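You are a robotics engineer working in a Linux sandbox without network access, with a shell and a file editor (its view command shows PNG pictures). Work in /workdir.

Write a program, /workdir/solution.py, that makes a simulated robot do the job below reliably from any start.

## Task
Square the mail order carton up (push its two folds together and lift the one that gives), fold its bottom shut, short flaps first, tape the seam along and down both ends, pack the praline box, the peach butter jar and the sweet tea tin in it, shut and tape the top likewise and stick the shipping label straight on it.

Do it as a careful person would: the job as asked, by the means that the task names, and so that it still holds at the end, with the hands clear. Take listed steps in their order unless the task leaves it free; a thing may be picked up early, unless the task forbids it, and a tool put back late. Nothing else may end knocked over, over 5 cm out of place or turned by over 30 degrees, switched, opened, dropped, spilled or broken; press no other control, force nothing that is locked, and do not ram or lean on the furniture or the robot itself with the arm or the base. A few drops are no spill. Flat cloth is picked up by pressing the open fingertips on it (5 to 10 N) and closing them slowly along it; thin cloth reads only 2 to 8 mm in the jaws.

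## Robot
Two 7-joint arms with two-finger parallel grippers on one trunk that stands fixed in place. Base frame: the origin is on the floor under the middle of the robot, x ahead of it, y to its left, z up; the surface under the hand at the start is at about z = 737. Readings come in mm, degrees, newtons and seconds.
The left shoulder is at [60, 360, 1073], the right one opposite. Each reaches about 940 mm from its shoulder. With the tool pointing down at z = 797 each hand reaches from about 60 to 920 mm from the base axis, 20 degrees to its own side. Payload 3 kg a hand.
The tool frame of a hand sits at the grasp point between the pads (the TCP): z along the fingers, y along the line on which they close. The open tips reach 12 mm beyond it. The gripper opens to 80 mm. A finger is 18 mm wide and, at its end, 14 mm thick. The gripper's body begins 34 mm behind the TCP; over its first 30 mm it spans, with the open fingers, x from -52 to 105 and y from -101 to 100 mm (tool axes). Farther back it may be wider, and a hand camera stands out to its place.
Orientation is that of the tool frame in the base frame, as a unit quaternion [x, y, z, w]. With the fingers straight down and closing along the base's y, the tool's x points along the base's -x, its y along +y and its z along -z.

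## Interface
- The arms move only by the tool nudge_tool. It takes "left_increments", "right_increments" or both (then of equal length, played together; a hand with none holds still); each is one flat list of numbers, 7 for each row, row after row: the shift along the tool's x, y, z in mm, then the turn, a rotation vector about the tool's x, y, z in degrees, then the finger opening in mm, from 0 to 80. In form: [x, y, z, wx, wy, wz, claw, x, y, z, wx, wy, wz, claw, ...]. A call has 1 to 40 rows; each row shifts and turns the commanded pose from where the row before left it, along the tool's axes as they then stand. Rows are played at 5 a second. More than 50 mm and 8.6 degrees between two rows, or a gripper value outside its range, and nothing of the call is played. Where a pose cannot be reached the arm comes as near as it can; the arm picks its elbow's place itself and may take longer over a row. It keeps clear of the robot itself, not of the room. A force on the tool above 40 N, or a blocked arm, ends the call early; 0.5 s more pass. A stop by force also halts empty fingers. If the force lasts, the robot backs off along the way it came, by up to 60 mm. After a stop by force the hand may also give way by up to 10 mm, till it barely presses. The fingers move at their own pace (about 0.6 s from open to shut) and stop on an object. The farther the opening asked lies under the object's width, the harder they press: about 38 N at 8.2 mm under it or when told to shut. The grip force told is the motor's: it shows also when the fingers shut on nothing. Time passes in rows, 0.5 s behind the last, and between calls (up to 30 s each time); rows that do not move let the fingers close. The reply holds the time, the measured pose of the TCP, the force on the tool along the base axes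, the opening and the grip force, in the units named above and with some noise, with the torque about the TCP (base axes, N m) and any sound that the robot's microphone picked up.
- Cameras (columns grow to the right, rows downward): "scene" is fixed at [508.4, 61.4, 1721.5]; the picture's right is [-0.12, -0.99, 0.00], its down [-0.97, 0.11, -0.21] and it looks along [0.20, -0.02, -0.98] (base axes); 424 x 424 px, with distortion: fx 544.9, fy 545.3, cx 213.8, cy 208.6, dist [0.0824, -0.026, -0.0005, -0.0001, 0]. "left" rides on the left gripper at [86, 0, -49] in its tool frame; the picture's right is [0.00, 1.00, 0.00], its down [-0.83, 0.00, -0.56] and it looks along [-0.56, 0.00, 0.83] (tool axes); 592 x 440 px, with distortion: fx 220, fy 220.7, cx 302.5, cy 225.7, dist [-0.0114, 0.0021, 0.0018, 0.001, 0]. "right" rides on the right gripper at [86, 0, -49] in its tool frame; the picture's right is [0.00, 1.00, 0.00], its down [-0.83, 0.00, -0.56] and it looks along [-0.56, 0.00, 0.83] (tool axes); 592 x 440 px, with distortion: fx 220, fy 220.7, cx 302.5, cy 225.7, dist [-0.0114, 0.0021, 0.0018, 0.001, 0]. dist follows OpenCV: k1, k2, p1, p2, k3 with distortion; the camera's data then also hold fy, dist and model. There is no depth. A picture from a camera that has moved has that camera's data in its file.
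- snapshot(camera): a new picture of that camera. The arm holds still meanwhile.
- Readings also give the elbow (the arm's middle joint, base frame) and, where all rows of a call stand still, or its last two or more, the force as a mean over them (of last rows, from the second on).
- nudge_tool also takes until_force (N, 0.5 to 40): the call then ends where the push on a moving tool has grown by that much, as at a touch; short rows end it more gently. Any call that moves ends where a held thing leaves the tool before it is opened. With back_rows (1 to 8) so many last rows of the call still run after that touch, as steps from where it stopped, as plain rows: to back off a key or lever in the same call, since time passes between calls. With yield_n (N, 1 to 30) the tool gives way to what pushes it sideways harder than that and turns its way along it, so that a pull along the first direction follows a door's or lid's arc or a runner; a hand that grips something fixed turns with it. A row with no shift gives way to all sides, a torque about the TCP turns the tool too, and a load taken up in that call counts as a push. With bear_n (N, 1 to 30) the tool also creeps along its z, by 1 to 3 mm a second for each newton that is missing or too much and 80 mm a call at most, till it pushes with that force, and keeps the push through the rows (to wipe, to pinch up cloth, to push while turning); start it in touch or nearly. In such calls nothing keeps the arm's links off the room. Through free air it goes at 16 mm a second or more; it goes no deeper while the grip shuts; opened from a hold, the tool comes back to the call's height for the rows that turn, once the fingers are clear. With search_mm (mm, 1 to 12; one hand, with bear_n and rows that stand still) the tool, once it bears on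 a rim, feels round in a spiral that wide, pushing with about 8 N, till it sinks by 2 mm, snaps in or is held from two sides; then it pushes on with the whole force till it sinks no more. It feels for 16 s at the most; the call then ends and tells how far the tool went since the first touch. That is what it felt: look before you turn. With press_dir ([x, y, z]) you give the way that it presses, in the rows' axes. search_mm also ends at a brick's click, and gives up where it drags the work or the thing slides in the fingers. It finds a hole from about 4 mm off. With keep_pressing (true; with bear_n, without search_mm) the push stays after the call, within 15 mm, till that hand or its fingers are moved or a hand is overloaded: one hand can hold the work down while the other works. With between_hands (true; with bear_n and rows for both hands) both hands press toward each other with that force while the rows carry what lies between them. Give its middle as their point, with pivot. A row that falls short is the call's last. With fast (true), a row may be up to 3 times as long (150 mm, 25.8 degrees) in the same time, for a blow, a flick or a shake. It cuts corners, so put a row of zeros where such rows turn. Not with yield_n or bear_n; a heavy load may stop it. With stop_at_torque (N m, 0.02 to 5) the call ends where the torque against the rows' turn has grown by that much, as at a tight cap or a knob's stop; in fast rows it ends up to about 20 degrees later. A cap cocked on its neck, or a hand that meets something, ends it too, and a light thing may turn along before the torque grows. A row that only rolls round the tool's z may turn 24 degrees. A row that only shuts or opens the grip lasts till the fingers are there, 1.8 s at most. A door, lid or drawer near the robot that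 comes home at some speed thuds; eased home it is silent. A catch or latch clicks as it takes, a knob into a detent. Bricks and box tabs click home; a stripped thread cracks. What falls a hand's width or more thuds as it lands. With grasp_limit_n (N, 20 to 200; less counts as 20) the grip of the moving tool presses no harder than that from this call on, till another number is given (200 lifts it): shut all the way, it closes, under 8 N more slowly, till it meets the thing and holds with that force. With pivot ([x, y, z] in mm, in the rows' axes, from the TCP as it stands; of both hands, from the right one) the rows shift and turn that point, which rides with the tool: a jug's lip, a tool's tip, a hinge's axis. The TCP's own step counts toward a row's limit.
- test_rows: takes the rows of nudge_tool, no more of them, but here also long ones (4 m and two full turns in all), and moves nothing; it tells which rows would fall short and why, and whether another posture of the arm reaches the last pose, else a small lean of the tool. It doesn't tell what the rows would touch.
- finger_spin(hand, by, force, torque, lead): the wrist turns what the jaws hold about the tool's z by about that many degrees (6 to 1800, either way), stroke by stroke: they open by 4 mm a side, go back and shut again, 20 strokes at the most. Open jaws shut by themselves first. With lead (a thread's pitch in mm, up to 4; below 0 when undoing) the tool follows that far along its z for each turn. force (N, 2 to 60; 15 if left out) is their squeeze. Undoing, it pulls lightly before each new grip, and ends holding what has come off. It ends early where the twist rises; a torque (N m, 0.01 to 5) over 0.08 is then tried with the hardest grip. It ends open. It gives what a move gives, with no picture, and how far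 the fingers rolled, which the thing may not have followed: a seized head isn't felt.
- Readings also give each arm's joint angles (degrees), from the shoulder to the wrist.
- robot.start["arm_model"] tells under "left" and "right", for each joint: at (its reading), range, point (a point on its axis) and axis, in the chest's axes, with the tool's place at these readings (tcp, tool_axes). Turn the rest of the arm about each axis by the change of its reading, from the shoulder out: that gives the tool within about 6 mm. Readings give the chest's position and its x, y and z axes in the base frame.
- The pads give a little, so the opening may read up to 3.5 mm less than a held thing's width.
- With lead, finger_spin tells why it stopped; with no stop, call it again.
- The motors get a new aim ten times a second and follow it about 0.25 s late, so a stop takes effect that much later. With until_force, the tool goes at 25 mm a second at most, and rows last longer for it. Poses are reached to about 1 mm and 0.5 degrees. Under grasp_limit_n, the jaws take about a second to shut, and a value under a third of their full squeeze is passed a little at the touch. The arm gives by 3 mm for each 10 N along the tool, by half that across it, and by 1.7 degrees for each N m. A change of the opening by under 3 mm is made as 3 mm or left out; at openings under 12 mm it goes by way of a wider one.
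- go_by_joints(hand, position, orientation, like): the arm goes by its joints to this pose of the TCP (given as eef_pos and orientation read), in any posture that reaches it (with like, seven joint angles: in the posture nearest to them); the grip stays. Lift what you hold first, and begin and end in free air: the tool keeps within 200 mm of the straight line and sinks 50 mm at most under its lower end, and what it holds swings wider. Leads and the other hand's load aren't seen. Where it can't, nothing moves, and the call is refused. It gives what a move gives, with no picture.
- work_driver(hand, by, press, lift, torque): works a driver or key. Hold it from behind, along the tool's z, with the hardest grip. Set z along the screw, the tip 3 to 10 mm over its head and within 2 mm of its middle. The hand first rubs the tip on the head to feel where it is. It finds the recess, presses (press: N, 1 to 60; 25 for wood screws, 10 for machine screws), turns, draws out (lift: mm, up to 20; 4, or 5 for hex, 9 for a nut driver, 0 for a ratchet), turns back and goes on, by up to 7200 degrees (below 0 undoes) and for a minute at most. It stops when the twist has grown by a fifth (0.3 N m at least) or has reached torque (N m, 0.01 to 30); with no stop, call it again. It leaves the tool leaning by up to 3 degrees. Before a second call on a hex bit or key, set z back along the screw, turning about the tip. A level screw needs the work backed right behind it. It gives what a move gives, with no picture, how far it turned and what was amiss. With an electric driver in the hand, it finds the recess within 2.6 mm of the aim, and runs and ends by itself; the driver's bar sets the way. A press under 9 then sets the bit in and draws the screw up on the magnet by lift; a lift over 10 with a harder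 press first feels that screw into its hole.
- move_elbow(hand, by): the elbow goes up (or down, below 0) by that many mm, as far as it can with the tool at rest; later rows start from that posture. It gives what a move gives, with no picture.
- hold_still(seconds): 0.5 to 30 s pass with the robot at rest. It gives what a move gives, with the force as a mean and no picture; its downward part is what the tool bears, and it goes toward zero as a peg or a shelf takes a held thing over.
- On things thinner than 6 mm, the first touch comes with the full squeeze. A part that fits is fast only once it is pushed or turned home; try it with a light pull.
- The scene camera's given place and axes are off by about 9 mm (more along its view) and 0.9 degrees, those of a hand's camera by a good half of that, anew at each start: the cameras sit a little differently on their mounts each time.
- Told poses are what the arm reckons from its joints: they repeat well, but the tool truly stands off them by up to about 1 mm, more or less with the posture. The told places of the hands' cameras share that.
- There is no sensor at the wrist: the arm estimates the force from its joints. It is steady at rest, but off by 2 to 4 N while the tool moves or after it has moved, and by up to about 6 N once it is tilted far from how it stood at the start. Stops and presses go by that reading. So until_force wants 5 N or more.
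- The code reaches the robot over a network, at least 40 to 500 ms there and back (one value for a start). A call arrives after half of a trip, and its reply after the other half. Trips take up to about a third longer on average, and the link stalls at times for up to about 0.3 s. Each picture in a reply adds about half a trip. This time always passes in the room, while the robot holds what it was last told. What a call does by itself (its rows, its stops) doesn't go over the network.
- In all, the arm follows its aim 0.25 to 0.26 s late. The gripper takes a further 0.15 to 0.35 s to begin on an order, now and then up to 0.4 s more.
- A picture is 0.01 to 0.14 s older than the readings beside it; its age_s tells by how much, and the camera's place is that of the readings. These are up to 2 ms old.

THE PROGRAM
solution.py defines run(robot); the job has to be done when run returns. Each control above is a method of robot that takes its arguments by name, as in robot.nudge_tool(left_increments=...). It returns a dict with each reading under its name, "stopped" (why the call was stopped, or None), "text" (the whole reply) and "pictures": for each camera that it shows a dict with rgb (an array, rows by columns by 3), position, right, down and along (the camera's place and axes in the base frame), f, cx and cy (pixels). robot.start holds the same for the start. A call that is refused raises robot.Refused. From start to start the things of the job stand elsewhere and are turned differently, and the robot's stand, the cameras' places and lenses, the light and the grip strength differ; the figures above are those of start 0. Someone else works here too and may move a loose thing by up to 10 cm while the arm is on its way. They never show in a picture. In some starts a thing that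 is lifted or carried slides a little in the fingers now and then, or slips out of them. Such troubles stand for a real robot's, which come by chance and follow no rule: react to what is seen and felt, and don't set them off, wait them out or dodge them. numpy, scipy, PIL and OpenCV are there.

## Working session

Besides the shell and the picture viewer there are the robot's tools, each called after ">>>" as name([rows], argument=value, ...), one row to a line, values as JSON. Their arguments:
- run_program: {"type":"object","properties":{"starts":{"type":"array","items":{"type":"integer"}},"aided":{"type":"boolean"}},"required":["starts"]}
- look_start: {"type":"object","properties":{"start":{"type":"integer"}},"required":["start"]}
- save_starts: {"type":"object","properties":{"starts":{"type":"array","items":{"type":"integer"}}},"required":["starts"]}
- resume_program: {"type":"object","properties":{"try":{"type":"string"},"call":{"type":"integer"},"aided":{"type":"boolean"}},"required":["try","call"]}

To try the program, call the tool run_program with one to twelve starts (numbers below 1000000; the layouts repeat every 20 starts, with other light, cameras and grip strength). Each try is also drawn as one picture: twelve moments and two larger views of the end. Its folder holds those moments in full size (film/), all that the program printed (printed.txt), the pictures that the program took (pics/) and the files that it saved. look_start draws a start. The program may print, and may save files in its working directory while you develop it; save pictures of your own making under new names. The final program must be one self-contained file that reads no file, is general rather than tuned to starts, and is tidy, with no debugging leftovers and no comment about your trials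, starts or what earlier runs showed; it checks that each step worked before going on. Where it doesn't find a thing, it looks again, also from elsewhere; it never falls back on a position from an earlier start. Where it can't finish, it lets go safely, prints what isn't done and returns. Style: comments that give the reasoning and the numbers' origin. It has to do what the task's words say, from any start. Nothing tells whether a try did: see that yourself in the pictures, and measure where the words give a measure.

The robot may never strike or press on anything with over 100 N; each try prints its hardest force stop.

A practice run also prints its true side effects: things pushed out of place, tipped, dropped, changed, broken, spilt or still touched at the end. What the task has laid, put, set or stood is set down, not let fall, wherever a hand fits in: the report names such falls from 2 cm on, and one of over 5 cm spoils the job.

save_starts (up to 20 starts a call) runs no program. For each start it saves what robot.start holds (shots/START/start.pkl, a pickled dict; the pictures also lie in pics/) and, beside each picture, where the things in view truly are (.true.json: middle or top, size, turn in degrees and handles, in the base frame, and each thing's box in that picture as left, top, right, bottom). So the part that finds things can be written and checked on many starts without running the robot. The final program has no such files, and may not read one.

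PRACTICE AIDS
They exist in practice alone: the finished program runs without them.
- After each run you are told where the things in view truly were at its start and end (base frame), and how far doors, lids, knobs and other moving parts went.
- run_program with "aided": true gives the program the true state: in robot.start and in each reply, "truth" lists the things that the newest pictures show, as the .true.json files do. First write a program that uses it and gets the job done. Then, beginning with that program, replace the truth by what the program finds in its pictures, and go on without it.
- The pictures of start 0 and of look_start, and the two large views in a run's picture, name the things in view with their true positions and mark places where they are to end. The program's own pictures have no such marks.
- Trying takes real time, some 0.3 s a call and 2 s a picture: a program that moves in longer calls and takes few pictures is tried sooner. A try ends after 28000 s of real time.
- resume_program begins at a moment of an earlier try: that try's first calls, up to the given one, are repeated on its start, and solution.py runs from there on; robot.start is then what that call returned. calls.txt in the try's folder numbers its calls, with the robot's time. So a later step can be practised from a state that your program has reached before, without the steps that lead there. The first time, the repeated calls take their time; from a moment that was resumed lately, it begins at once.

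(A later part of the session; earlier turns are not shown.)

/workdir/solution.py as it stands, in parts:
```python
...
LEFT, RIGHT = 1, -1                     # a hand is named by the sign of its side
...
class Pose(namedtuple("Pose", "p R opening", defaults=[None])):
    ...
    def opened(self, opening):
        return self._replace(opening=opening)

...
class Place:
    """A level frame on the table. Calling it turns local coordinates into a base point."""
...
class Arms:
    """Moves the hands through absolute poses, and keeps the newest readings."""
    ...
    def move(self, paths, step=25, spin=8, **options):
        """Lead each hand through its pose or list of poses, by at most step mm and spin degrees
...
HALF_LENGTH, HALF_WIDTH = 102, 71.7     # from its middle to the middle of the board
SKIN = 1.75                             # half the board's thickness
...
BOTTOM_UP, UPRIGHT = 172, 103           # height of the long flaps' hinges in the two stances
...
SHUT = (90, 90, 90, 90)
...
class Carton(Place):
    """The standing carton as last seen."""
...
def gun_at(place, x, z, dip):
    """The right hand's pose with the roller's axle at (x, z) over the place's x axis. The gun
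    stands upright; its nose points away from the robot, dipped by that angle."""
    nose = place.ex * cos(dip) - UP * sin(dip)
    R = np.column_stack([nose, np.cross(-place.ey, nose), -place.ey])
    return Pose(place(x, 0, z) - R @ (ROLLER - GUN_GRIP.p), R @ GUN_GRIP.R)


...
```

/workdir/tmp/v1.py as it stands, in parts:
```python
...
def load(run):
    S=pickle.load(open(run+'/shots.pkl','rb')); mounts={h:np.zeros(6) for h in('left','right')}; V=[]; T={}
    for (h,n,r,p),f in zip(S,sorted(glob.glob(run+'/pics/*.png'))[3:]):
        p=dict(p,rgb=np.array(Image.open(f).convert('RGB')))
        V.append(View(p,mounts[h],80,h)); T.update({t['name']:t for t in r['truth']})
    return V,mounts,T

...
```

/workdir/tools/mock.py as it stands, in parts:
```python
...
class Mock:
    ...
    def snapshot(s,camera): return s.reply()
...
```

>>> resume_program(try="062_start113", call=200, aided=true)

```text
start 113: the program ran to its end; ended at 417 s after 14 calls; force stops 0; side effects: mo carton back bottom is still touched; mo carton front bottom is still touched; mo gun is still touched; picture: runs/063_start113/film.png
truly, at the start (base frame, mm): mail order carton middle [726.0, 58.0, 737.0], turned -94.0 degrees; praline box middle [707.0, 234.0, 755.0], turned 137.0 degrees; mail order carton inside top [681.0, 61.0, 809.0], turned -94.0 degrees; peach butter jar middle [619.0, -255.0, 768.0], turned -84.0 degrees; sweet tea tin middle [666.0, 349.0, 769.0], turned -101.0 degrees; shipping label middle [849.0, 255.0, 810.0], turned -94.0 degrees; mail order carton back bottom flap middle [630.0, -75.0, 746.0], turned to 0.0 degrees (shut 90.0, open 0.0); mail order carton front bottom flap middle [640.0, 64.0, 737.0], turned to 0.0 degrees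 (shut 90.0, open 0.0); mail order carton back wall middle [716.0, -81.0, 746.0], turned to 178.0 degrees (shut 90.0, open 0.0); mail order carton left bottom flap middle [645.0, 94.0, 743.0], turned to 0.0 degrees (shut 90.0, open 0.0); mail order carton left wall middle [728.0, 88.0, 743.0], turned to 2.0 degrees (shut 90.0, open 0.0); mail order carton back top flap middle [802.0, -87.0, 746.0], turned to 0.0 degrees (shut 90.0, open 0.0); label feeder middle [880.0, 253.0, 773.0], turned -94.0 degrees; mail order carton front top flap middle [812.0, 52.0, 737.0], turned to 0.0 degrees (shut 90.0, open 0.0)
truly, at the end (base frame, mm): mail order carton middle [663.0, -52.0, 857.0], turned -9.0 degrees; praline box middle [734.0, 397.0, 755.0], turned 137.0 degrees; mail order carton inside top [674.0, 19.0, 901.0], turned -9.0 degrees; peach butter jar middle [605.0, -423.0, 768.0], turned -84.0 degrees; sweet tea tin middle [666.0, 349.0, 769.0], turned -101.0 degrees; shipping label middle [849.0, 255.0, 810.0], turned -94.0 degrees; mail order carton back bottom flap middle [680.0, 55.0, 907.0], turned to 90.3 degrees (shut 90.0, open 0.0); mail order carton left bottom flap middle [609.0, 30.0, 904.0], turned to 90.0 degrees (shut 90.0, open 0.0); mail order carton front bottom flap middle [668.0, -17.0, 907.0], turned to 90.3 degrees (shut 90.0, open 0.0); red tape gun middle [839.0, -7.0, 1003.0], turned -16.0 degrees; mail order carton right bottom flap middle [740.0, 8.0, 904.0], turned to 90.0 degrees (shut 90.0, open 0.0); mail order carton back wall middle [686.0, 90.0, 857.0], turned to 90.2 degrees (shut 90.0, open 0.0); mail order carton right wall middle [775.0, 3.0, 857.0], turned to 89.8 degrees (shut 90.0, open 0.0); mail order carton left top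 flap middle [574.0, 35.0, 774.0], turned to 0.3 degrees (shut 90.0, open 0.0); mail order carton right top flap middle [775.0, 3.0, 774.0], turned to -0.0 degrees (shut 90.0, open 0.0); carton leaflet middle [1079.0, -36.0, 868.0], turned -94.0 degrees
truly, parts that move: mail order carton back bottom flap turns from 90 (shut) to 0 (open) degrees: 0 at the start, -1.5 to 90.3 on the way, 90.3 at the end; mail order carton front bottom flap turns from 90 (shut) to 0 (open) degrees: 0 at the start, -3.1 to 90.3 on the way, 90.3 at the end; mail order carton back wall turns from 90 (shut) to 0 (open) degrees: 178 at the start, 45 to 178 on the way, 90.2 at the end; mail order carton left bottom flap turns from 90 (shut) to 0 (open) degrees: 0 at the start, 0 to 101.8 on the way, 90 at the end; mail order carton left wall turns from 90 (shut) to 0 (open) degrees: 2 at the start, 2 to 135 on the way, 89.8 at the end; mail order carton back top flap turns from 90 (shut) to 0 (open) degrees: 0 at the start, -1.2 to 3.2 on the way, 2 at the end; mail order carton front top flap turns from 90 (shut) to 0 (open) degrees: 0 at the start, -0.6 to 8.4 on the way, 0.5 at the end; mail order carton left top flap turns from 90 (shut) to 0 (open) degrees: 0 at the start, 0 to 0.3 on the way, 0.3 at the end
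0 407.0 [ 3. -2. -6.] [0.42 0.19 0.51] 22.0 40.7 [-31.8  17.8   1.2] None None
1 407.8 [ 4. -3. -5.] [0.2  0.3  0.57] 22.0 40.7 [-31.8  17.6   0.1] None None
2 408.7 [ 4. -3. -6.] [0.4  0.3  0.51] 22.0 41.0 [-31.8  17.7   0.3] None None
3 409.5 [ 4. -2. -4.] [0.27 0.18 0.57] 22.0 40.6 [-32.7  17.4   0.5] None None
4 410.4 [ 3. -1. -6.] [0.33 0.2  0.54] 22.0 40.9 [-32.   17.3   0.3] None None
5 411.2 [ 3. -2. -5.] [0.28 0.18 0.42] 22.0 41.0 [-32.1  17.2   0.2] None None
6 412.1 [ 4. -2. -5.] [0.31 0.28 0.4 ] 22.0 41.0 [-32.5  17.3   0.6] None None
7 413.2 [ 3. -2. -4.] [0.27 0.34 0.41] 22.0 41.0 [-31.8  17.3   0.5] None None
8 414.0 [ 3. -2. -4.] [0.24 0.36 0.41] 22.0 41.1 [-32.5  17.5   0.5] None None
9 414.9 [ 3. -3. -5.] [0.22 0.36 0.53] 22.0 41.2 [-32.4  17.5   0.8] None None
10 416.0 [ 4. -3. -6.] [0.41 0.33 0.57] 22.0 41.0 [-32.2  17.6   0.9] None None
11 416.8 [ 3. -2. -7.] [0.56 0.24 0.52] 22.0 40.9 [-32.   17.3   1. ] None None
```

```bash
cd /workdir && for r in 059_start92 059_start96 059_start89 060_start92 060_start96; do echo == $r; grep -n -B3 -A0 "slipped" runs/$r/log.txt | cut -c1-130,170-330; done; python - <<'EOF'
import pickle,numpy as np
for run in ['059_start92','059_start96','059_start89','060_start92','060_start96','062_start113']:
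    H=pickle.load(open(f'/workdir/runs/{run}/dev.pkl','rb'))['hist']
    H=[h for h in H if 'time_s' in h[3] and h[2]!='test_rows']
    for i,(n,w,name,r) in enumerate(H):
        s=str(r.get('stopped'))
        if 'held thing left' in s and any(k in w for k in('lay_tape','set_aside','pack_good','take_gun')):
            h='right' if 'right hand' in s else 'left'
            j=i-1
            while H[j][3][h+'_grip_force']>8: j-=1
            g=H[j+1][3]
            print(run,n,w,s[:20],'t since grip %.1f'%(r['time_s']-g['time_s']),'moved',np.round(np.array(r[h+'_eef_pos'])-g[h+'_eef_pos']),'z',r[h+'_eef_pos'][2],r.get('heard'),'t',r['time_s'],'F',g[h+'_grip_force'])
EOF
```

```text
== 059_start92
226-#226 lay_tape:1538 nu t441 l[0,0,9]F[-7,-4,18]w79 r[3,-3,7]F[13,-2,10]w41 w90 b[90 90 53 90] t[0 ? 2 0] in[672,-38,901] y4 
227-!! 226 lay_tape:1538 red tape gun in hand [0.2, 23.6, -2.9] tilt 96
228-#227 lay_tape:1539 nu t443 l[0,1,12]F[-3,-1,6]w80 r[205,15,155]F[1,0,0]w0 w90 b[89 89 77 74] t[0 ? 2 -0] in[672,-39,901] y4 {'): the held thing left the tool; the commanded pose is now the measured one', 'heard': 'snap'}
229:== TROUBLE Slipped('it has slipped out of the right hand') ['tape:1485', 'lay_tape:1539', 'move:265', 'call:235']
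== 059_start96
29-#29 take:1067 nu t47 l[0,0,0]F[2,0,1]w62 r[0,0,0]F[0,-1,0]w80 w2 b[0 ? 0 0] t[0 ? 0 0] in[659,-135,823] y-77 
30-#30 take:1067 nu t48 l[0,0,0]F[2,1,1]w51 r[0,0,0]F[0,-1,0]w80 w2 b[0 ? 0 0] t[0 ? 0 0] in[659,-135,823] y-77 
31-#31 set_aside:1174 nu t50 l[-92,-154,61]F[0,1,1]w27 r[0,0,0]F[0,-1,0]w80 w2 b[0 ? 0 0] t[0 ? 0 0] in[659,-135,823] y-77 {'stopp held thing left the tool; the commanded pose is now the measured one'}
32:== TROUBLE Slipped('it has slipped out of the left hand') ['make_room:1102', 'clear_spot:1131', 'set_aside:1174', 'move:265', '
--
255-#255 lay_tape:1538 nu t489 l[-1,0,9]F[-7,5,17]w79 r[5,-5,6]F[16,-7,10]w41 w90 b[90 90 53 90] t[0 ? 2 -0] in[693,-69,916] y-8 
256-!! 255 lay_tape:1538 red tape gun in hand [2.7, 24.0, -1.2] tilt 95
257-#256 lay_tape:1539 nu t491 l[0,1,13]F[0,4,7]w80 r[214,-30,151]F[2,-3,-1]w0 w90 b[88 88 53 68] t[0 ? 2 -0] in[693,-69,916] y-8 nd): the held thing left the tool; the commanded pose is now the measured one'}
258:== TROUBLE Slipped('it has slipped out of the right hand') ['tape:1485', 'lay_tape:1539', 'move:265', 'call:235']
== 059_start89
342-#350 take:1067 nu t742 l[1,0,0]F[-2,-2,0]w62 r[0,0,0]F[0,2,1]w80 w? b[90 90 ? 90] t[0 -54 -66 -66] in[604,-38,743] y180 
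343-#351 take:1067 nu t745 l[1,0,0]F[-1,-2,0]w51 r[0,0,0]F[0,2,1]w80 w? b[90 90 ? 90] t[0 -54 -66 -66] in[604,-38,743] y180 
344-#352 pack_good:1612 nu t748 l[-2,229,-75]F[0,-2,0]w43 r[0,1,0]F[1,3,0]w80 w90 b[? 90 ? 90] t[0 -54 -66 -66] in[604,-38,743] y1hand): the held thing left the tool; the commanded pose is now the measured one'}
345:== TROUBLE Slipped('it has slipped out of the left hand') ['pack:1628', 'pack_good:1612', 'move:265', 'call:235']
== 060_start92
305-#309 take:1109 nu t610 l[0,0,0]F[1,-2,-2]w61 r[0,0,0]F[0,0,-1]w80 w90 b[90 ? 90 90] t[1 -55 -65 -64] in[653,-29,742] y-177 
306-#310 take:1109 nu t612 l[0,0,0]F[-1,-2,0]w49 r[0,0,0]F[0,0,-1]w80 w90 b[90 ? 90 90] t[1 -55 -65 -64] in[653,-29,742] y-177 
307-#311 pack_good:1680 nu t614 l[-3,320,-60]F[2,-3,0]w27 r[0,1,0]F[0,1,0]w80 w90 b[90 ? 90 90] t[1 -55 -65 -64] in[653,-29,742] yt hand): the held thing left the tool; the commanded pose is now the measured one'}
308:== TROUBLE Slipped('it has slipped out of the left hand') ['pack:1694', 'pack_good:1680', 'move:285', 'call:255']
== 060_start96
29-#29 take:1109 nu t49 l[0,0,0]F[0,0,1]w62 r[0,0,0]F[0,-1,1]w80 w2 b[0 ? 0 0] t[0 ? 0 0] in[659,-135,823] y-77 
30-#30 take:1109 nu t51 l[0,0,0]F[0,1,1]w51 r[0,0,0]F[0,-1,1]w80 w2 b[0 ? 0 0] t[0 ? 0 0] in[659,-135,823] y-77 
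31-#31 set_aside:1219 nu t52 l[-94,-155,75]F[1,1,0]w35 r[0,0,0]F[0,-1,1]w80 w2 b[0 ? 0 0] t[0 ? 0 0] in[659,-135,823] y-77 {'stopp held thing left the tool; the commanded pose is now the measured one'}
32:== TROUBLE Slipped('it has slipped out of the left hand') ['make_room:1147', 'clear_spot:1176', 'set_aside:1219', 'move:285', '
059_start92 227 lay_tape:1539 stopped in row 6 (ri t since grip 54.3 moved [-184.  405.  342.] z 1100.0 snap t 443.2 F 35.1
059_start96 31 set_aside:1174 stopped in row 4 (le t since grip 1.6 moved [ 1.  1. 73.] z 882.3 None t 49.9 F 20.3
059_start96 256 lay_tape:1539 stopped in row 5 (ri t since grip 53.8 moved [-87. 523. 339.] z 1111.9 None t 490.6 F 24.8
059_start89 352 pack_good:1612 stopped in row 8 (le t since grip 2.3 moved [-0.  1. 90.] z 889.8 None t 747.6 F 16.9
060_start92 311 pack_good:1680 stopped in row 9 (le t since grip 2.5 moved [ -0.   0. 126.] z 902.0 None t 614.0 F 20.1
060_start96 31 set_aside:1219 stopped in row 5 (le t since grip 1.5 moved [-1. -0. 87.] z 894.9 None t 52.4 F 20.1
062_start113 201 lay_tape:1598 stopped in row 11 (r t since grip 17.5 moved [ 96. 356. 290.] z 1048.3 thud t 409.1 F 40.8
```

```bash
cd /workdir && cat prog/[0-9]*.py > solution.py && cat >> solution.py <<'EOF'

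def run(robot):
    arms=Arms(robot); arms.aim[RIGHT]=arms.aim[RIGHT].opened(0); arms.aim[LEFT]=arms.aim[LEFT].opened(52)
    box=Carton(Place([672.3,21.4,734.0],-9.2),BOTTOM_UP,SHUT); end=HALF_LENGTH+SKIN
    try: arms.move({RIGHT:[gun_at(box,end+25,box.top+30,86),gun_at(box,end+24,box.top-52,86)]},10)
    except Trouble as e: print(e)
    r=arms.reply; print(r['time_s'],r['right_grip_width'],r.get('heard'),r['stopped'])
    r=robot.snapshot(camera='scene'); print([t for t in r['truth'] if 'gun' in t['name']])
EOF
```

```text
(no output)
```

>>> resume_program(try="062_start113", call=200, aided=true)

```text
start 113: the program ran to its end; ended at 409 s after 2 calls; force stops 0; side effects: mo carton back bottom is still touched; mo carton front bottom is still touched; mo gun is still touched; picture: runs/064_start113/film.png
truly, at the start (base frame, mm): mail order carton middle [726.0, 58.0, 737.0], turned -94.0 degrees; praline box middle [707.0, 234.0, 755.0], turned 137.0 degrees; mail order carton inside top [681.0, 61.0, 809.0], turned -94.0 degrees; peach butter jar middle [619.0, -255.0, 768.0], turned -84.0 degrees; sweet tea tin middle [666.0, 349.0, 769.0], turned -101.0 degrees; shipping label middle [849.0, 255.0, 810.0], turned -94.0 degrees; mail order carton back bottom flap middle [630.0, -75.0, 746.0], turned to 0.0 degrees (shut 90.0, open 0.0); mail order carton front bottom flap middle [640.0, 64.0, 737.0], turned to 0.0 degrees (shut 90.0, open 0.0); mail order carton back wall middle [716.0, -81.0, 746.0], turned to 178.0 degrees (shut 90.0, open 0.0); mail order carton left bottom flap middle [645.0, 94.0, 743.0], turned to 0.0 degrees (shut 90.0, open 0.0); mail order carton left wall middle [728.0, 88.0, 743.0], turned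 to 2.0 degrees (shut 90.0, open 0.0); mail order carton back top flap middle [802.0, -87.0, 746.0], turned to 0.0 degrees (shut 90.0, open 0.0); label feeder middle [880.0, 253.0, 773.0], turned -94.0 degrees; mail order carton front top flap middle [812.0, 52.0, 737.0], turned to 0.0 degrees (shut 90.0, open 0.0)
truly, at the end (base frame, mm): mail order carton middle [663.0, -52.0, 857.0], turned -9.0 degrees; praline box middle [734.0, 397.0, 755.0], turned 137.0 degrees; mail order carton inside top [674.0, 19.0, 901.0], turned -9.0 degrees; peach butter jar middle [605.0, -423.0, 768.0], turned -84.0 degrees; sweet tea tin middle [666.0, 349.0, 769.0], turned -101.0 degrees; shipping label middle [849.0, 255.0, 810.0], turned -94.0 degrees; mail order carton back bottom flap middle [680.0, 55.0, 907.0], turned to 90.3 degrees (shut 90.0, open 0.0); mail order carton left bottom flap middle [609.0, 30.0, 904.0], turned to 90.0 degrees (shut 90.0, open 0.0); mail order carton front bottom flap middle [668.0, -17.0, 907.0], turned to 90.3 degrees (shut 90.0, open 0.0); red tape gun middle [839.0, -7.0, 1003.0], turned -19.0 degrees; mail order carton right bottom flap middle [740.0, 8.0, 904.0], turned to 90.0 degrees (shut 90.0, open 0.0); mail order carton back wall middle [686.0, 90.0, 857.0], turned to 90.2 degrees (shut 90.0, open 0.0); mail order carton right wall middle [775.0, 3.0, 857.0], turned to 89.8 degrees (shut 90.0, open 0.0); mail order carton left top flap middle [574.0, 35.0, 774.0], turned to 0.3 degrees (shut 90.0, open 0.0); mail order carton right top flap middle [775.0, 3.0, 774.0], turned to -0.0 degrees (shut 90.0, open 0.0); carton leaflet middle [1079.0, -36.0, 868.0], turned -94.0 degrees
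truly, parts that move: mail order carton back bottom flap turns from 90 (shut) to 0 (open) degrees: 0 at the start, 0 to 90.3 on the way, 90.3 at the end; mail order carton front bottom flap turns from 90 (shut) to 0 (open) degrees: 0 at the start, 0 to 90.3 on the way, 90.3 at the end; mail order carton back wall turns from 90 (shut) to 0 (open) degrees: 178 at the start, 90.2 to 178 on the way, 90.2 at the end; mail order carton left bottom flap turns from 90 (shut) to 0 (open) degrees: 0 at the start, 0 to 90 on the way, 90 at the end; mail order carton left wall turns from 90 (shut) to 0 (open) degrees: 2 at the start, 2 to 2 on the way, 2 at the end; mail order carton back top flap turns from 90 (shut) to 0 (open) degrees: 0 at the start, 0 to 0 on the way, 0 at the end; mail order carton front top flap turns from 90 (shut) to 0 (open) degrees: 0 at the start, 0 to 0 on the way, 0 at the end; mail order carton right bottom flap turns from 90 (shut) to 0 (open) degrees: 90 at the start, 90 to 90 on the way, 90 at the end
409.1 22.0 None None
[{'name': 'red tape gun', 'centre': [839.0, -7.0, 1003.0], 'size': [307.0, 125.0, 58.0], 'yaw': -19.0, 'tilt': 89, 'foot_top_z': [845.0, 1160.0], 'handles': [[816.0, -2.0, 1095.0]]}]
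```

```bash
cd /workdir && cp tmp/sol_dev_062.py solution.py; grep -n "STAGE 2\|STAGE 3" runs/062_start102/log.txt; awk '/STAGE 2/,/STAGE 3/' runs/062_start102/log.txt | sed -E 's/ b\[[^]]*\] t\[[^]]*\]//' | cut -c1-200 | grep -v survey | head -60
```

```text
73:== STAGE 2 open_carton call 80
143:== STAGE 3 square_carton call 153
== STAGE 2 open_carton call 80
#81 open_carton:1261 nu t128 l[1,-1,1]F[2,-2,0]w24 r[0,1,1]F[1,2,0]w23 w2 in[657,57,808] y-100 
#82 open_carton:1261 ho t130 l[1,0,1]F[2,-3,0]w24 r[0,1,0]F[1,2,0]w23 w2 in[657,57,808] y-100 
  FIT shape [19, 20] [688.2, -19.7, 733.5] -10.4 s0.43  0.9s
#85 open_carton:1266 nu t133 l[0,0,1]F[1,-1,1]w24 r[0,-1,0]F[0,2,2]w23 w2 in[657,57,808] y-100 
#86 open_carton:1267 ho t135 l[0,0,-1]F[1,-1,1]w24 r[0,-1,0]F[0,2,2]w23 w2 in[657,57,808] y-100 
#87 open_carton:1268 nu t136 l[-1,0,0]F[1,-2,0]w24 r[0,0,0]F[0,2,0]w23 w2 in[657,57,808] y-100 
#88 open_carton:1271 nu t137 l[1,6,1]F[3,9,1]w24 r[0,-6,0]F[-2,-10,3]w24 w2 in[657,58,809] y-100 
#89 open_carton:1272 nu t142 l[1,6,0]F[2,12,2]w24 r[1,-5,1]F[0,-9,4]w23 w2 in[608,0,808] y-93 
#90 open_carton:1273 nu t144 l[0,-1,0]F[1,-2,0]w24 r[0,1,1]F[0,2,0]w23 w2 in[607,-1,808] y-93 
#91 open_carton:1274 nu t145 l[0,0,2]F[0,-2,1]w24 r[0,1,1]F[1,1,0]w23 w2 in[607,-1,808] y-93 
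#92 open_carton:1275 nu t147 l[2,11,1]F[0,23,4]w24 r[1,-11,0]F[-1,-23,-1]w23 w2 in[609,0,808] y-94 
#93 open_carton:1277 nu t152 l[3,6,0]F[0,2,0]w24 r[0,-43,-41]F[1,-3,0]w23 w25 in[609,2,811] y-94 {'stopped': 'stopped in row 21 (right hand): the force on the tool passed its limit at 40 N (the readin
== TROUBLE Trouble('stopped in row 21 (right hand): the force on the tool passed its limit at 40 N (the readings are from after the ['open_carton:1277', 'move:294']
#94 back_off:1024 nu t154 l[0,0,0]F[0,2,0]w24 r[-1,0,0]F[0,-4,1]w37 w25 in[609,3,811] y-94 
#95 back_off:1027 nu t155 l[0,-2,0]F[-1,0,2]w24 r[-1,2,0]F[0,1,0]w37 w5 in[610,-1,808] y-93 
#96 back_off:1028 nu t157 l[0,-2,0]F[0,0,1]w24 r[-1,1,0]F[2,0,0]w37 w5 in[610,-1,808] y-93 
#97 back_off:1024 nu t159 l[0,0,0]F[0,0,1]w38 r[0,0,0]F[2,0,0]w37 w5 in[610,-1,808] y-93 
#98 back_off:1027 nu t160 l[-1,1,0]F[1,-2,-1]w38 r[0,0,0]F[1,0,-1]w37 w5 in[610,-1,808] y-93 
#99 back_off:1028 nu t163 l[-1,-1,-1]F[0,-2,-1]w38 r[0,0,0]F[1,0,0]w37 w5 in[610,-1,808] y-93 
#101 travel:1099 nu t166 l[0,-1,0]F[0,-1,0]w80 r[0,0,0]F[1,0,-1]w37 w5 in[610,-1,808] y-93 
#103 travel:1099 nu t168 l[0,-1,0]F[1,-1,0]w80 r[1,0,0]F[1,1,-1]w80 w5 in[610,-1,808] y-93 
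  FIT label [21, 22, 23, 24, 25, 26, 27, 28, 29, 30] [834.5, 302.8, 734.0] 13.0 s0.69 err[0.5, 0.1] -0.0 tilt0 1.8s
  FIT gun [21, 22, 23, 24, 25, 26, 27, 28, 29, 30] [850.0, -312.3, 732.9] -6.6 s0.72 err[1.1, -0.6] -0.4 tilt0 3.7s
  FIT shape [21, 22, 23, 24, 25, 26, 27, 28, 29, 30] [650.8, -72.0, 733.5] -3.5 s0.28  2.5s
  FIT shape [21, 22, 23, 24, 25, 26, 27, 28, 29, 30] [532.3, -535.2, 733.5] -3.2 s0.81  2.1s
  FIT label [21, 22, 23, 24, 25, 26, 27, 28, 29, 30] [834.9, 302.9, 733.5] 13.0 s0.67 err[0.1, 0.0] -0.0 tilt0 1.7s
  FIT gun [21, 22, 23, 24, 25, 26, 27, 28, 29, 30] [849.6, -312.4, 733.5] -6.6 s0.72 err[1.4, -0.4] -0.4 tilt0 3.4s
  FIT praline [21, 22, 23, 24, 25, 26, 27, 28, 29, 30] [664.1, 298.1, 733.5] 95.2 s0.73 err[-0.1, 0.1] -0.2 tilt0 1.7s
  FIT jar [21, 22, 23, 24, 25, 26, 27, 28, 29, 30] [670.7, -380.6, 733.5] 1.5 s0.70 err[0.4, 0.6] 30.5 tilt0 0.8s
  FIT tin [21, 22, 23, 24, 25, 26, 27, 28, 29, 30] [823.1, 423.8, 733.5] 24.4 s0.48 err[-0.9, 0.6] -0.4 tilt0 1.5s
#129 check_room:1164 nu t222 l[0,-1,0]F[2,-1,1]w80 r[-1,0,0]F[1,2,0]w80 w5 in[610,-1,808] y-93 
#130 check_room:1164 ho t223 l[-1,-1,0]F[1,-2,0]w80 r[-1,0,0]F[1,2,0]w80 w5 in[610,-1,808] y-93 
  FIT praline [31, 32] [664.1, 299.3, 733.5] 94.9 s0.67 err[-1.3, 0.2] 0.1 tilt0 0.2s
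  FIT jar [31, 32] [670.6, -380.2, 733.5] 1.9 s0.61 err[0.4, 0.2] 30.1 tilt0 0.1s
  FIT tin [31, 32] [822.2, 425.0, 733.5] 23.8 s0.65 err[-0.6, -0.8] 0.2 tilt0 0.1s
#133 open_carton:1261 nu t226 l[-1,0,0]F[1,0,1]w24 r[0,1,0]F[1,2,1]w24 w5 in[610,-1,808] y-93 
#134 open_carton:1261 ho t227 l[-1,0,1]F[1,0,-1]w24 r[0,0,0]F[0,2,1]w24 w5 in[610,-1,808] y-93 
  FIT shape [33, 34] [648.4, -72.3, 733.5] -4.7 s0.35  0.8s
#137 open_carton:1266 nu t231 l[0,0,0]F[2,-1,0]w24 r[0,-1,0]F[0,2,0]w24 w5 in[610,-1,808] y-93 
#138 open_carton:1267 ho t232 l[0,0,0]F[2,-1,1]w24 r[0,-1,0]F[0,2,0]w24 w5 in[610,-1,808] y-93 
#139 open_carton:1268 nu t234 l[0,0,1]F[1,-1,0]w24 r[0,0,0]F[0,2,0]w24 w5 in[610,-1,808] y-93 
#140 open_carton:1271 nu t235 l[1,7,0]F[2,12,2]w24 r[0,-7,0]F[-1,-12,1]w24 w5 in[611,2,808] y-93 
#141 open_carton:1272 nu t238 l[1,7,0]F[5,12,3]w24 r[0,-7,0]F[-1,-10,2]w24 w5 in[606,1,808] y-93 
#142 open_carton:1273 nu t239 l[0,-1,0]F[2,0,0]w24 r[0,0,1]F[0,3,0]w24 w5 in[605,0,808] y-93 
#143 open_carton:1274 nu t241 l[-1,-1,0]F[0,-1,1]w24 r[0,0,1]F[1,0,0]w24 w5 in[605,0,808] y-93 
#144 open_carton:1275 nu t243 l[3,11,1]F[1,22,2]w24 r[0,-11,1]F[-1,-23,2]w24 w5 in[606,-1,808] y-93 
#145 open_carton:1277 nu t249 l[1,1,1]F[2,5,0]w24 r[1,-3,0]F[0,-5,2]w24 w57 in[605,-6,808] y-93 
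#146 open_carton:1278 nu t252 l[-1,-1,0]F[1,0,0]w24 r[0,0,0]F[0,0,0]w24 w31 in[605,-3,808] y-93 
#147 open_carton:1279 nu t253 l[0,-1,0]F[0,-2,1]w24 r[1,0,1]F[0,1,0]w24 w21 in[605,-2,808] y-93 
#148 open_carton:1280 nu t255 l[-1,-1,0]F[2,-1,-1]w24 r[0,0,0]F[0,1,-1]w24 w21 in[605,-2,808] y-93 
#149 see_tube:1008 nu t257 l[0,-2,0]F[1,-1,-1]w80 r[1,-1,0]F[2,0,0]w79 w21 in[605,-2,808] y-93 
#150 see_tube:1008 go t258 l[0,-1,1]F[0,-1,1]w80 r[0,0,0]F[1,1,-1]w79 w21 in[605,-2,808] y-93 
#151 see_tube:1008 ho t260 l[0,-2,1]F[0,-1,1]w80 r[0,0,0]F[2,1,-1]w79 w21 in[605,-2,808] y-93 
  FIT Tube [35, 36] [648.0, -0.5, 733.5] -2.4 s0.41 a21.4 err[1.2, -4.4] -0.6 wall 20.8 1.7s
== STAGE 3 square_carton call 153
```

```bash
cd /workdir && python - <<'EOF'
import pickle,numpy as np,glob
for d in sorted(glob.glob('/workdir/runs/06[012]_*')+glob.glob('/workdir/runs/059_*')):
    H=pickle.load(open(f'{d}/dev.pkl','rb')).get('hist',[])
    H=[h for h in H if 'time_s' in h[3] and h[2]=='nudge_tool' and h[1].startswith('open_carton')]
    for i,(n,w,name,r) in enumerate(H):
        if abs(r['right_contact_force'][1])>15 and i+1<len(H) and (H[i+1][3]['right_eef_pos'][2]>790 or H[i+1][3]['stopped']):
            s=H[i+1][3]; wall=lambda r:next((t['now'] for t in r['truth'] if 'left wall' in t['name'] or 'right wall' in t['name']),None)
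            print(d[-12:],n,np.round(r['left_contact_force']),np.round(r['right_contact_force']),np.int_(r['right_joint angles']),'->',wall(s),np.round(s['right_contact_force']),np.int_(s['right_joint angles']),(s['stopped'] or '')[:18], wall(H[min(i+3,len(H)-1)][3]))
            if s['stopped']: print('    ',s['text'][:700])
EOF
```

```text
/059_start83 68 [ 3. 24.  2.] [ -3. -26.   2.] [-13  38  21 121 -22  23 -58] -> 53.6 [ -2. -10.   6.] [ -2  26  21 115 -26  47 -46]  19.4
/059_start84 86 [-3. 23.  5.] [  3. -24.   1.] [-12  34  18 124 -16  24 -76] -> 54.1 [-1. -9.  8.] [  0  20  17 122 -24  43 -59]  19.7
/059_start87 51 [-2. 25.  0.] [  0. -24.   2.] [ -8  33  20 126 -18  22 -61] -> 54.2 [ 1. -7.  6.] [  2  22  20 119 -24  46 -47]  19.3
/059_start88 68 [-2. 26.  4.] [ -3. -26.   1.] [-21  33  24 130 -27  20 -60] -> 2.0 [ 1. -1.  0.] [-24  27  30 131 -23  24 -62] stopped in row 16  2.0
     time_s: 112.5
left_eef_pos: [600.0, 76.8, 763.3]
left_orientation: [0.727, 0.686, -0.026, 0.023]
left_contact_force: [-0.9, 0.5, -0.4]
left_ft_torque: [0.11, -0.05, 0.05]
left_grip_width: 25.2
left_grip_force: 0.1
left_joint angles: [1.7, 42.7, 24.6, 111.9, -26.2, 29.5, -50.3]
left_elbow: [328.1, 318.1, 1253.9]
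right_eef_pos: [577.9, -273.7, 807.4]
right_orientation: [-0.683, 0.729, 0.022, 0.028]
right_contact_force: [1.3, -1.3, 0.1]
right_ft_torque: [0.01, 0.04, 0.0]
right_grip_width: 24.9
right_grip_force: 0.1
right_joint angles: [-24.4, 27.6, 30.1, 131.8, -23.1, 24.7, -62.5]
right_elbow: [267.9, -409.0, 1320.0]
left joints allow a turn about the tool's z of: [180.0, -220.0]
right joints a
/059_start88 114 [ 1. 25.  2.] [ -2. -26.  -0.] [-12  30  17 131 -14  19 -68] -> 53.9 [-2. -9.  6.] [ -1  17  18 126 -22  42 -52]  19.2
/059_start89 86 [-2. 26.  3.] [  2. -24.   0.] [-22  35  24 129 -27  20 -67] -> 53.8 [-0. -7.  7.] [-13  19  27 128 -29  40 -53]  19.6
/059_start92 97 [-3. 21.  3.] [  2. -25.  -0.] [-19  40  23 117 -24  27 -72] -> 53.6 [ 0. -9.  7.] [ -8  26  23 116 -29  43 -58]  19.2
/059_start94 86 [-0. 23.  4.] [ -2. -25.   1.] [-25  35  27 128 -31  21 -57] -> 53.7 [-0. -6.  6.] [-17  21  32 124 -30  44 -47]  19.2
/059_start95 68 [ 1. 21.  4.] [ -1. -22.   1.] [-15  41  22 113 -20  29 -67] -> 53.9 [ 1. -8.  6.] [ -4  29  21 109 -26  49 -54]  19.7
/059_start96 126 [ 2. 21.  3.] [ -2. -24.   2.] [-19  36  20 120 -18  25 -68] -> 53.5 [-2. -6.  5.] [ -7  24  20 116 -25  46 -54]  19.0
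/059_start97 68 [ 1. 25.  1.] [ -2. -23.   3.] [-29  34  29 132 -35  20 -55] -> 54.1 [-2. -6.  6.] [-22  19  36 129 -32  42 -46]  19.7
/060_start83 68 [ 3. 23.  2.] [ -2. -24.  -1.] [-12  37  21 121 -21  22 -59] -> 53.7 [ -0. -10.   5.] [ -2  26  21 116 -25  46 -47]  19.5
/060_start87 51 [ 1. 26.  2.] [  0. -26.  -0.] [ -8  34  20 126 -19  22 -59] -> 54.6 [ 0. -7.  6.] [  2  23  21 119 -24  46 -47]  19.4
/060_start89 98 [-4. 24.  5.] [  2. -24.   0.] [-21  34  23 129 -27  20 -66] -> 54.1 [ 1. -9.  9.] [-12  19  27 128 -29  40 -54]  19.7
/060_start92 86 [-3. 22.  1.] [  0. -23.   0.] [-18  40  22 117 -23  26 -73] -> 53.7 [ 1. -8.  7.] [ -7  26  22 116 -29  43 -58]  19.3
/060_start96 132 [ 2. 22.  2.] [ -2. -23.   0.] [-20  36  21 120 -19  25 -68] -> 53.4 [ 0. -8.  7.] [ -8  24  21 117 -25  45 -54]  19.1
/060_start97 69 [ 2. 28.  1.] [ -3. -26.   2.] [ -4  29   8 134  -1  16 -80] -> 54.3 [-0. -8.  9.] [ 10  15   3 130 -17  38 -56]  19.7
061_start101 86 [-0. 24.  2.] [ -1. -23.   3.] [-21  35  24 125 -25  23 -63] -> 53.9 [ 2. -6.  6.] [-11  22  26 122 -28  44 -51]  19.5
/061_start87 51 [ 0. 28. -2.] [  1. -27.  -2.] [  6  31   7 127   1  20 -76] -> 54.6 [ 2. -6.  4.] [ 21  20   1 120 -13  43 -54]  19.5
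/061_start89 87 [-2. 26.  4.] [  3. -24.   0.] [-21  34  23 129 -27  19 -66] -> 53.7 [ 2. -8.  8.] [-12  19  27 128 -29  40 -53]  19.5
/061_start92 139 [-3. 22.  3.] [  1. -25.   0.] [-12  38  17 117 -15  25 -78] -> 53.7 [ 0. -7.  5.] [  0  25  14 117 -24  42 -61]  19.3
/061_start96 86 [ 2. 20.  3.] [ -2. -23.   0.] [-21  37  22 120 -21  26 -67] -> 53.9 [-3. -6.  5.] [-10  24  22 116 -26  46 -53]  19.2
/061_start98 88 [ 3. 22.  2.] [ -4. -23.  -1.] [-17  30  19 137 -23  14 -55] -> 53.6 [-0. -8.  4.] [ -9  16  24 131 -25  40 -43]  19.1
062_start100 92 [ 0. 23.  3.] [ -2. -24.   3.] [-17  38  23 123 -26  22 -60] -> 53.4 [-2. -8.  6.] [ -7  25  24 119 -28  44 -48]  19.0
062_start102 92 [ 0. 23.  4.] [ -1. -23.  -1.] [-12  38  20 121 -21  23 -61] -> 25.1 [ 1. -3.  0.] [-10  29  22 122 -21  32 -58] stopped in row 21  5.0
     time_s: 151.8
left_eef_pos: [633.2, 109.2, 748.6]
left_orientation: [0.727, 0.686, -0.028, 0.025]
left_contact_force: [0.4, 2.3, -0.1]
left_ft_torque: [0.13, -0.01, 0.03]
left_grip_width: 24.5
left_grip_force: 0.4
left_joint angles: [-2.9, 47.1, 25.6, 107.2, -28.5, 31.1, -53.5]
left_elbow: [343.8, 338.8, 1233.0]
right_eef_pos: [614.3, -233.7, 818.7]
right_orientation: [-0.685, 0.729, -0.003, -0.002]
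right_contact_force: [0.6, -3.2, 0.2]
right_ft_torque: [0.01, 0.21, 0.12]
right_grip_width: 23.4
right_grip_force: 0.0
right_joint angles: [-10.3, 29.4, 22.3, 122.3, -21.3, 32.0, -58.8]
right_elbow: [283.1, -369.1, 1311.1]
left joints allow a turn about the tool's z of: [170.0, -220.0]
right join
062_start102 144 [ 1. 22.  2.] [ -1. -23.   2.] [ -9  37  17 122 -15  22 -66] -> 56.9 [-0. -5.  2.] [  3  25  15 116 -23  44 -51]  20.8
062_start105 93 [-2. 23.  2.] [ -1. -24.   1.] [-14  35  24 124 -24  23 -63] -> 54.1 [-3. -7.  4.] [ -4  23  25 120 -27  45 -50]  19.4
062_start106 92 [ 0. 27.  3.] [ -2. -26.  -1.] [-23  33  23 133 -28  17 -60] -> 54.1 [-1. -8.  4.] [-15  18  29 130 -28  40 -48]  19.4
062_start110 93 [ 2. 28.  4.] [ -3. -25.  -0.] [ -1  28   6 133   4  17 -83] -> 54.0 [ 0. -9.  6.] [ 14  15   0 129 -14  39 -58]  19.6
062_start111 92 [ 1. 24.  3.] [ -1. -23.   2.] [-17  35  24 125 -27  22 -55] -> 53.8 [-1. -7.  4.] [ -8  24  27 120 -28  46 -45]  19.3
062_start113 84 [ 2. 22.  2.] [ -2. -24.  -1.] [ -4  37  16 120 -16  22 -62] -> 53.1 [ -2. -10.   8.] [  7  26  14 114 -22  46 -48]  19.1
062_start115 72 [ 1. 20.  1.] [ -2. -20.  -0.] [-14  39  21 117 -22  25 -60] -> 53.4 [-0. -8.  5.] [ -3  29  21 111 -26  48 -48]  19.2
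062_start118 94 [ 4. 23.  3.] [ -2. -23.   1.] [-20  35  23 130 -30  18 -56] -> 53.3 [ 0. -6.  6.] [-11  21  28 127 -30  41 -45]  19.0
062_start119 84 [-3. 24.  4.] [  2. -23.  -0.] [-17  37  22 119 -21  26 -71] -> 53.9 [ -0. -10.   7.] [ -5  24  22 117 -27  45 -57]  19.4
```

```bash
cd /workdir && grep -h ROLLER runs/062_*/log.txt | awk '{printf "%s %s %s | ", $3,$4,$5}'; echo; cat tools/tapes.py; cat tools/rep.py
```

```text
[0.5, 1.5] s0.50 | [1.0, 8.0] s0.53 | [-1.5, 5.0] s0.54 | [-4.5, -1.0] s0.55 | [26.5, -24.0] s0.37 | [-4.5, -0.5] s0.57 | [-1.5, 4.0] s0.64 | [1.0, 4.0] s0.55 | [-1.5, 8.5] s0.48 | [4.5, 4.0] s0.55 | [2.5, 6.0] s0.53 | [-0.5, -0.5] s0.68 | [1.0, 0.5] s0.56 | [-3.0, -1.0] s0.70 | [-0.5, 3.5] s0.57 | [-1.5, -0.5] s0.56 | [-2.5, -4.0] s0.70 | [-2.0, 0.0] s0.50 | [-2.5, -3.5] s0.58 | [-3.5, -3.0] s0.60 | [-4.5, -5.0] s0.65 | [-6.5, 0.0] s0.71 | 
"""tapes.py RUN... : crops of the check_tape views"""
import sys; sys.path.insert(0,'/workdir/tools')
from dv import *
ims=[]
for d in sorted(sum((glob.glob(f'/workdir/runs/{a}*') for a in sys.argv[1:]),[]),key=lambda d:int(d.split('start')[1])):
    R=Run(d.split('/')[-1]); W={n:w for n,w,*_ in R.hist}
    idx=[i for i,q in enumerate(R.shots) if W.get(q['call'],'').startswith('check_tape')]
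    for k,i in enumerate(idx):
        box=unpk([f for f in R.fits if f['kind']=='Carton' and f['views'][-1]<i][-1]['got']); v=R.view(i); s=1-2*(k%2); e=HALF_LENGTH+SKIN
        a,y=np.meshgrid(np.arange(-110,85,1.),np.arange(-80,80,1.),indexing='ij')
        P=np.stack([s*(e+np.minimum(a,0)),s*y,box.top-np.maximum(a,0)],-1)@box.R.T+box.origin
        im=v.sample(v.rgb,P).copy(); im[[110,150],:12]=255; cv2.putText(im,d.split('start')[1]+' '+'FN'[k%2]+str(k//2),(2,14),0,.5,(0,0,255),1); ims.append(im)
save(ims,8 if len(ims)<33 else 12)
"""rep.py RUN: short report of each start"""
import sys,glob,re,pickle,numpy as np
for d in sorted(glob.glob(f'/workdir/runs/{sys.argv[1]}_*'),key=lambda d:int(d.split('start')[1])):
    L=open(d+'/log.txt').read().splitlines(); seen=set()
    print('---',d.split('start')[-1],[l for l in L if l.startswith('==')][-1][3:60],'tape',[min(eval(l[l.rindex('['):])) for l in L if 'TAPE' in l],'skew',[l.split()[1] for l in L if 'SKEW' in l])
    for l in L:
        if l.startswith('!!') and not re.search('shipping label|fold_|crease|hold_shut|stick_label|put_down|lay_tape.*moved',l): o=l.replace(', ',',').replace('.0,',',')[3:]
        elif 'TROUBLE' in l: o=re.sub(r"'g:\d+', |'(move|call):\d+'|'",'',l[11:])
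        else: continue
        if o not in seen: print('  ',o[:170])
        seen.add(o)
```

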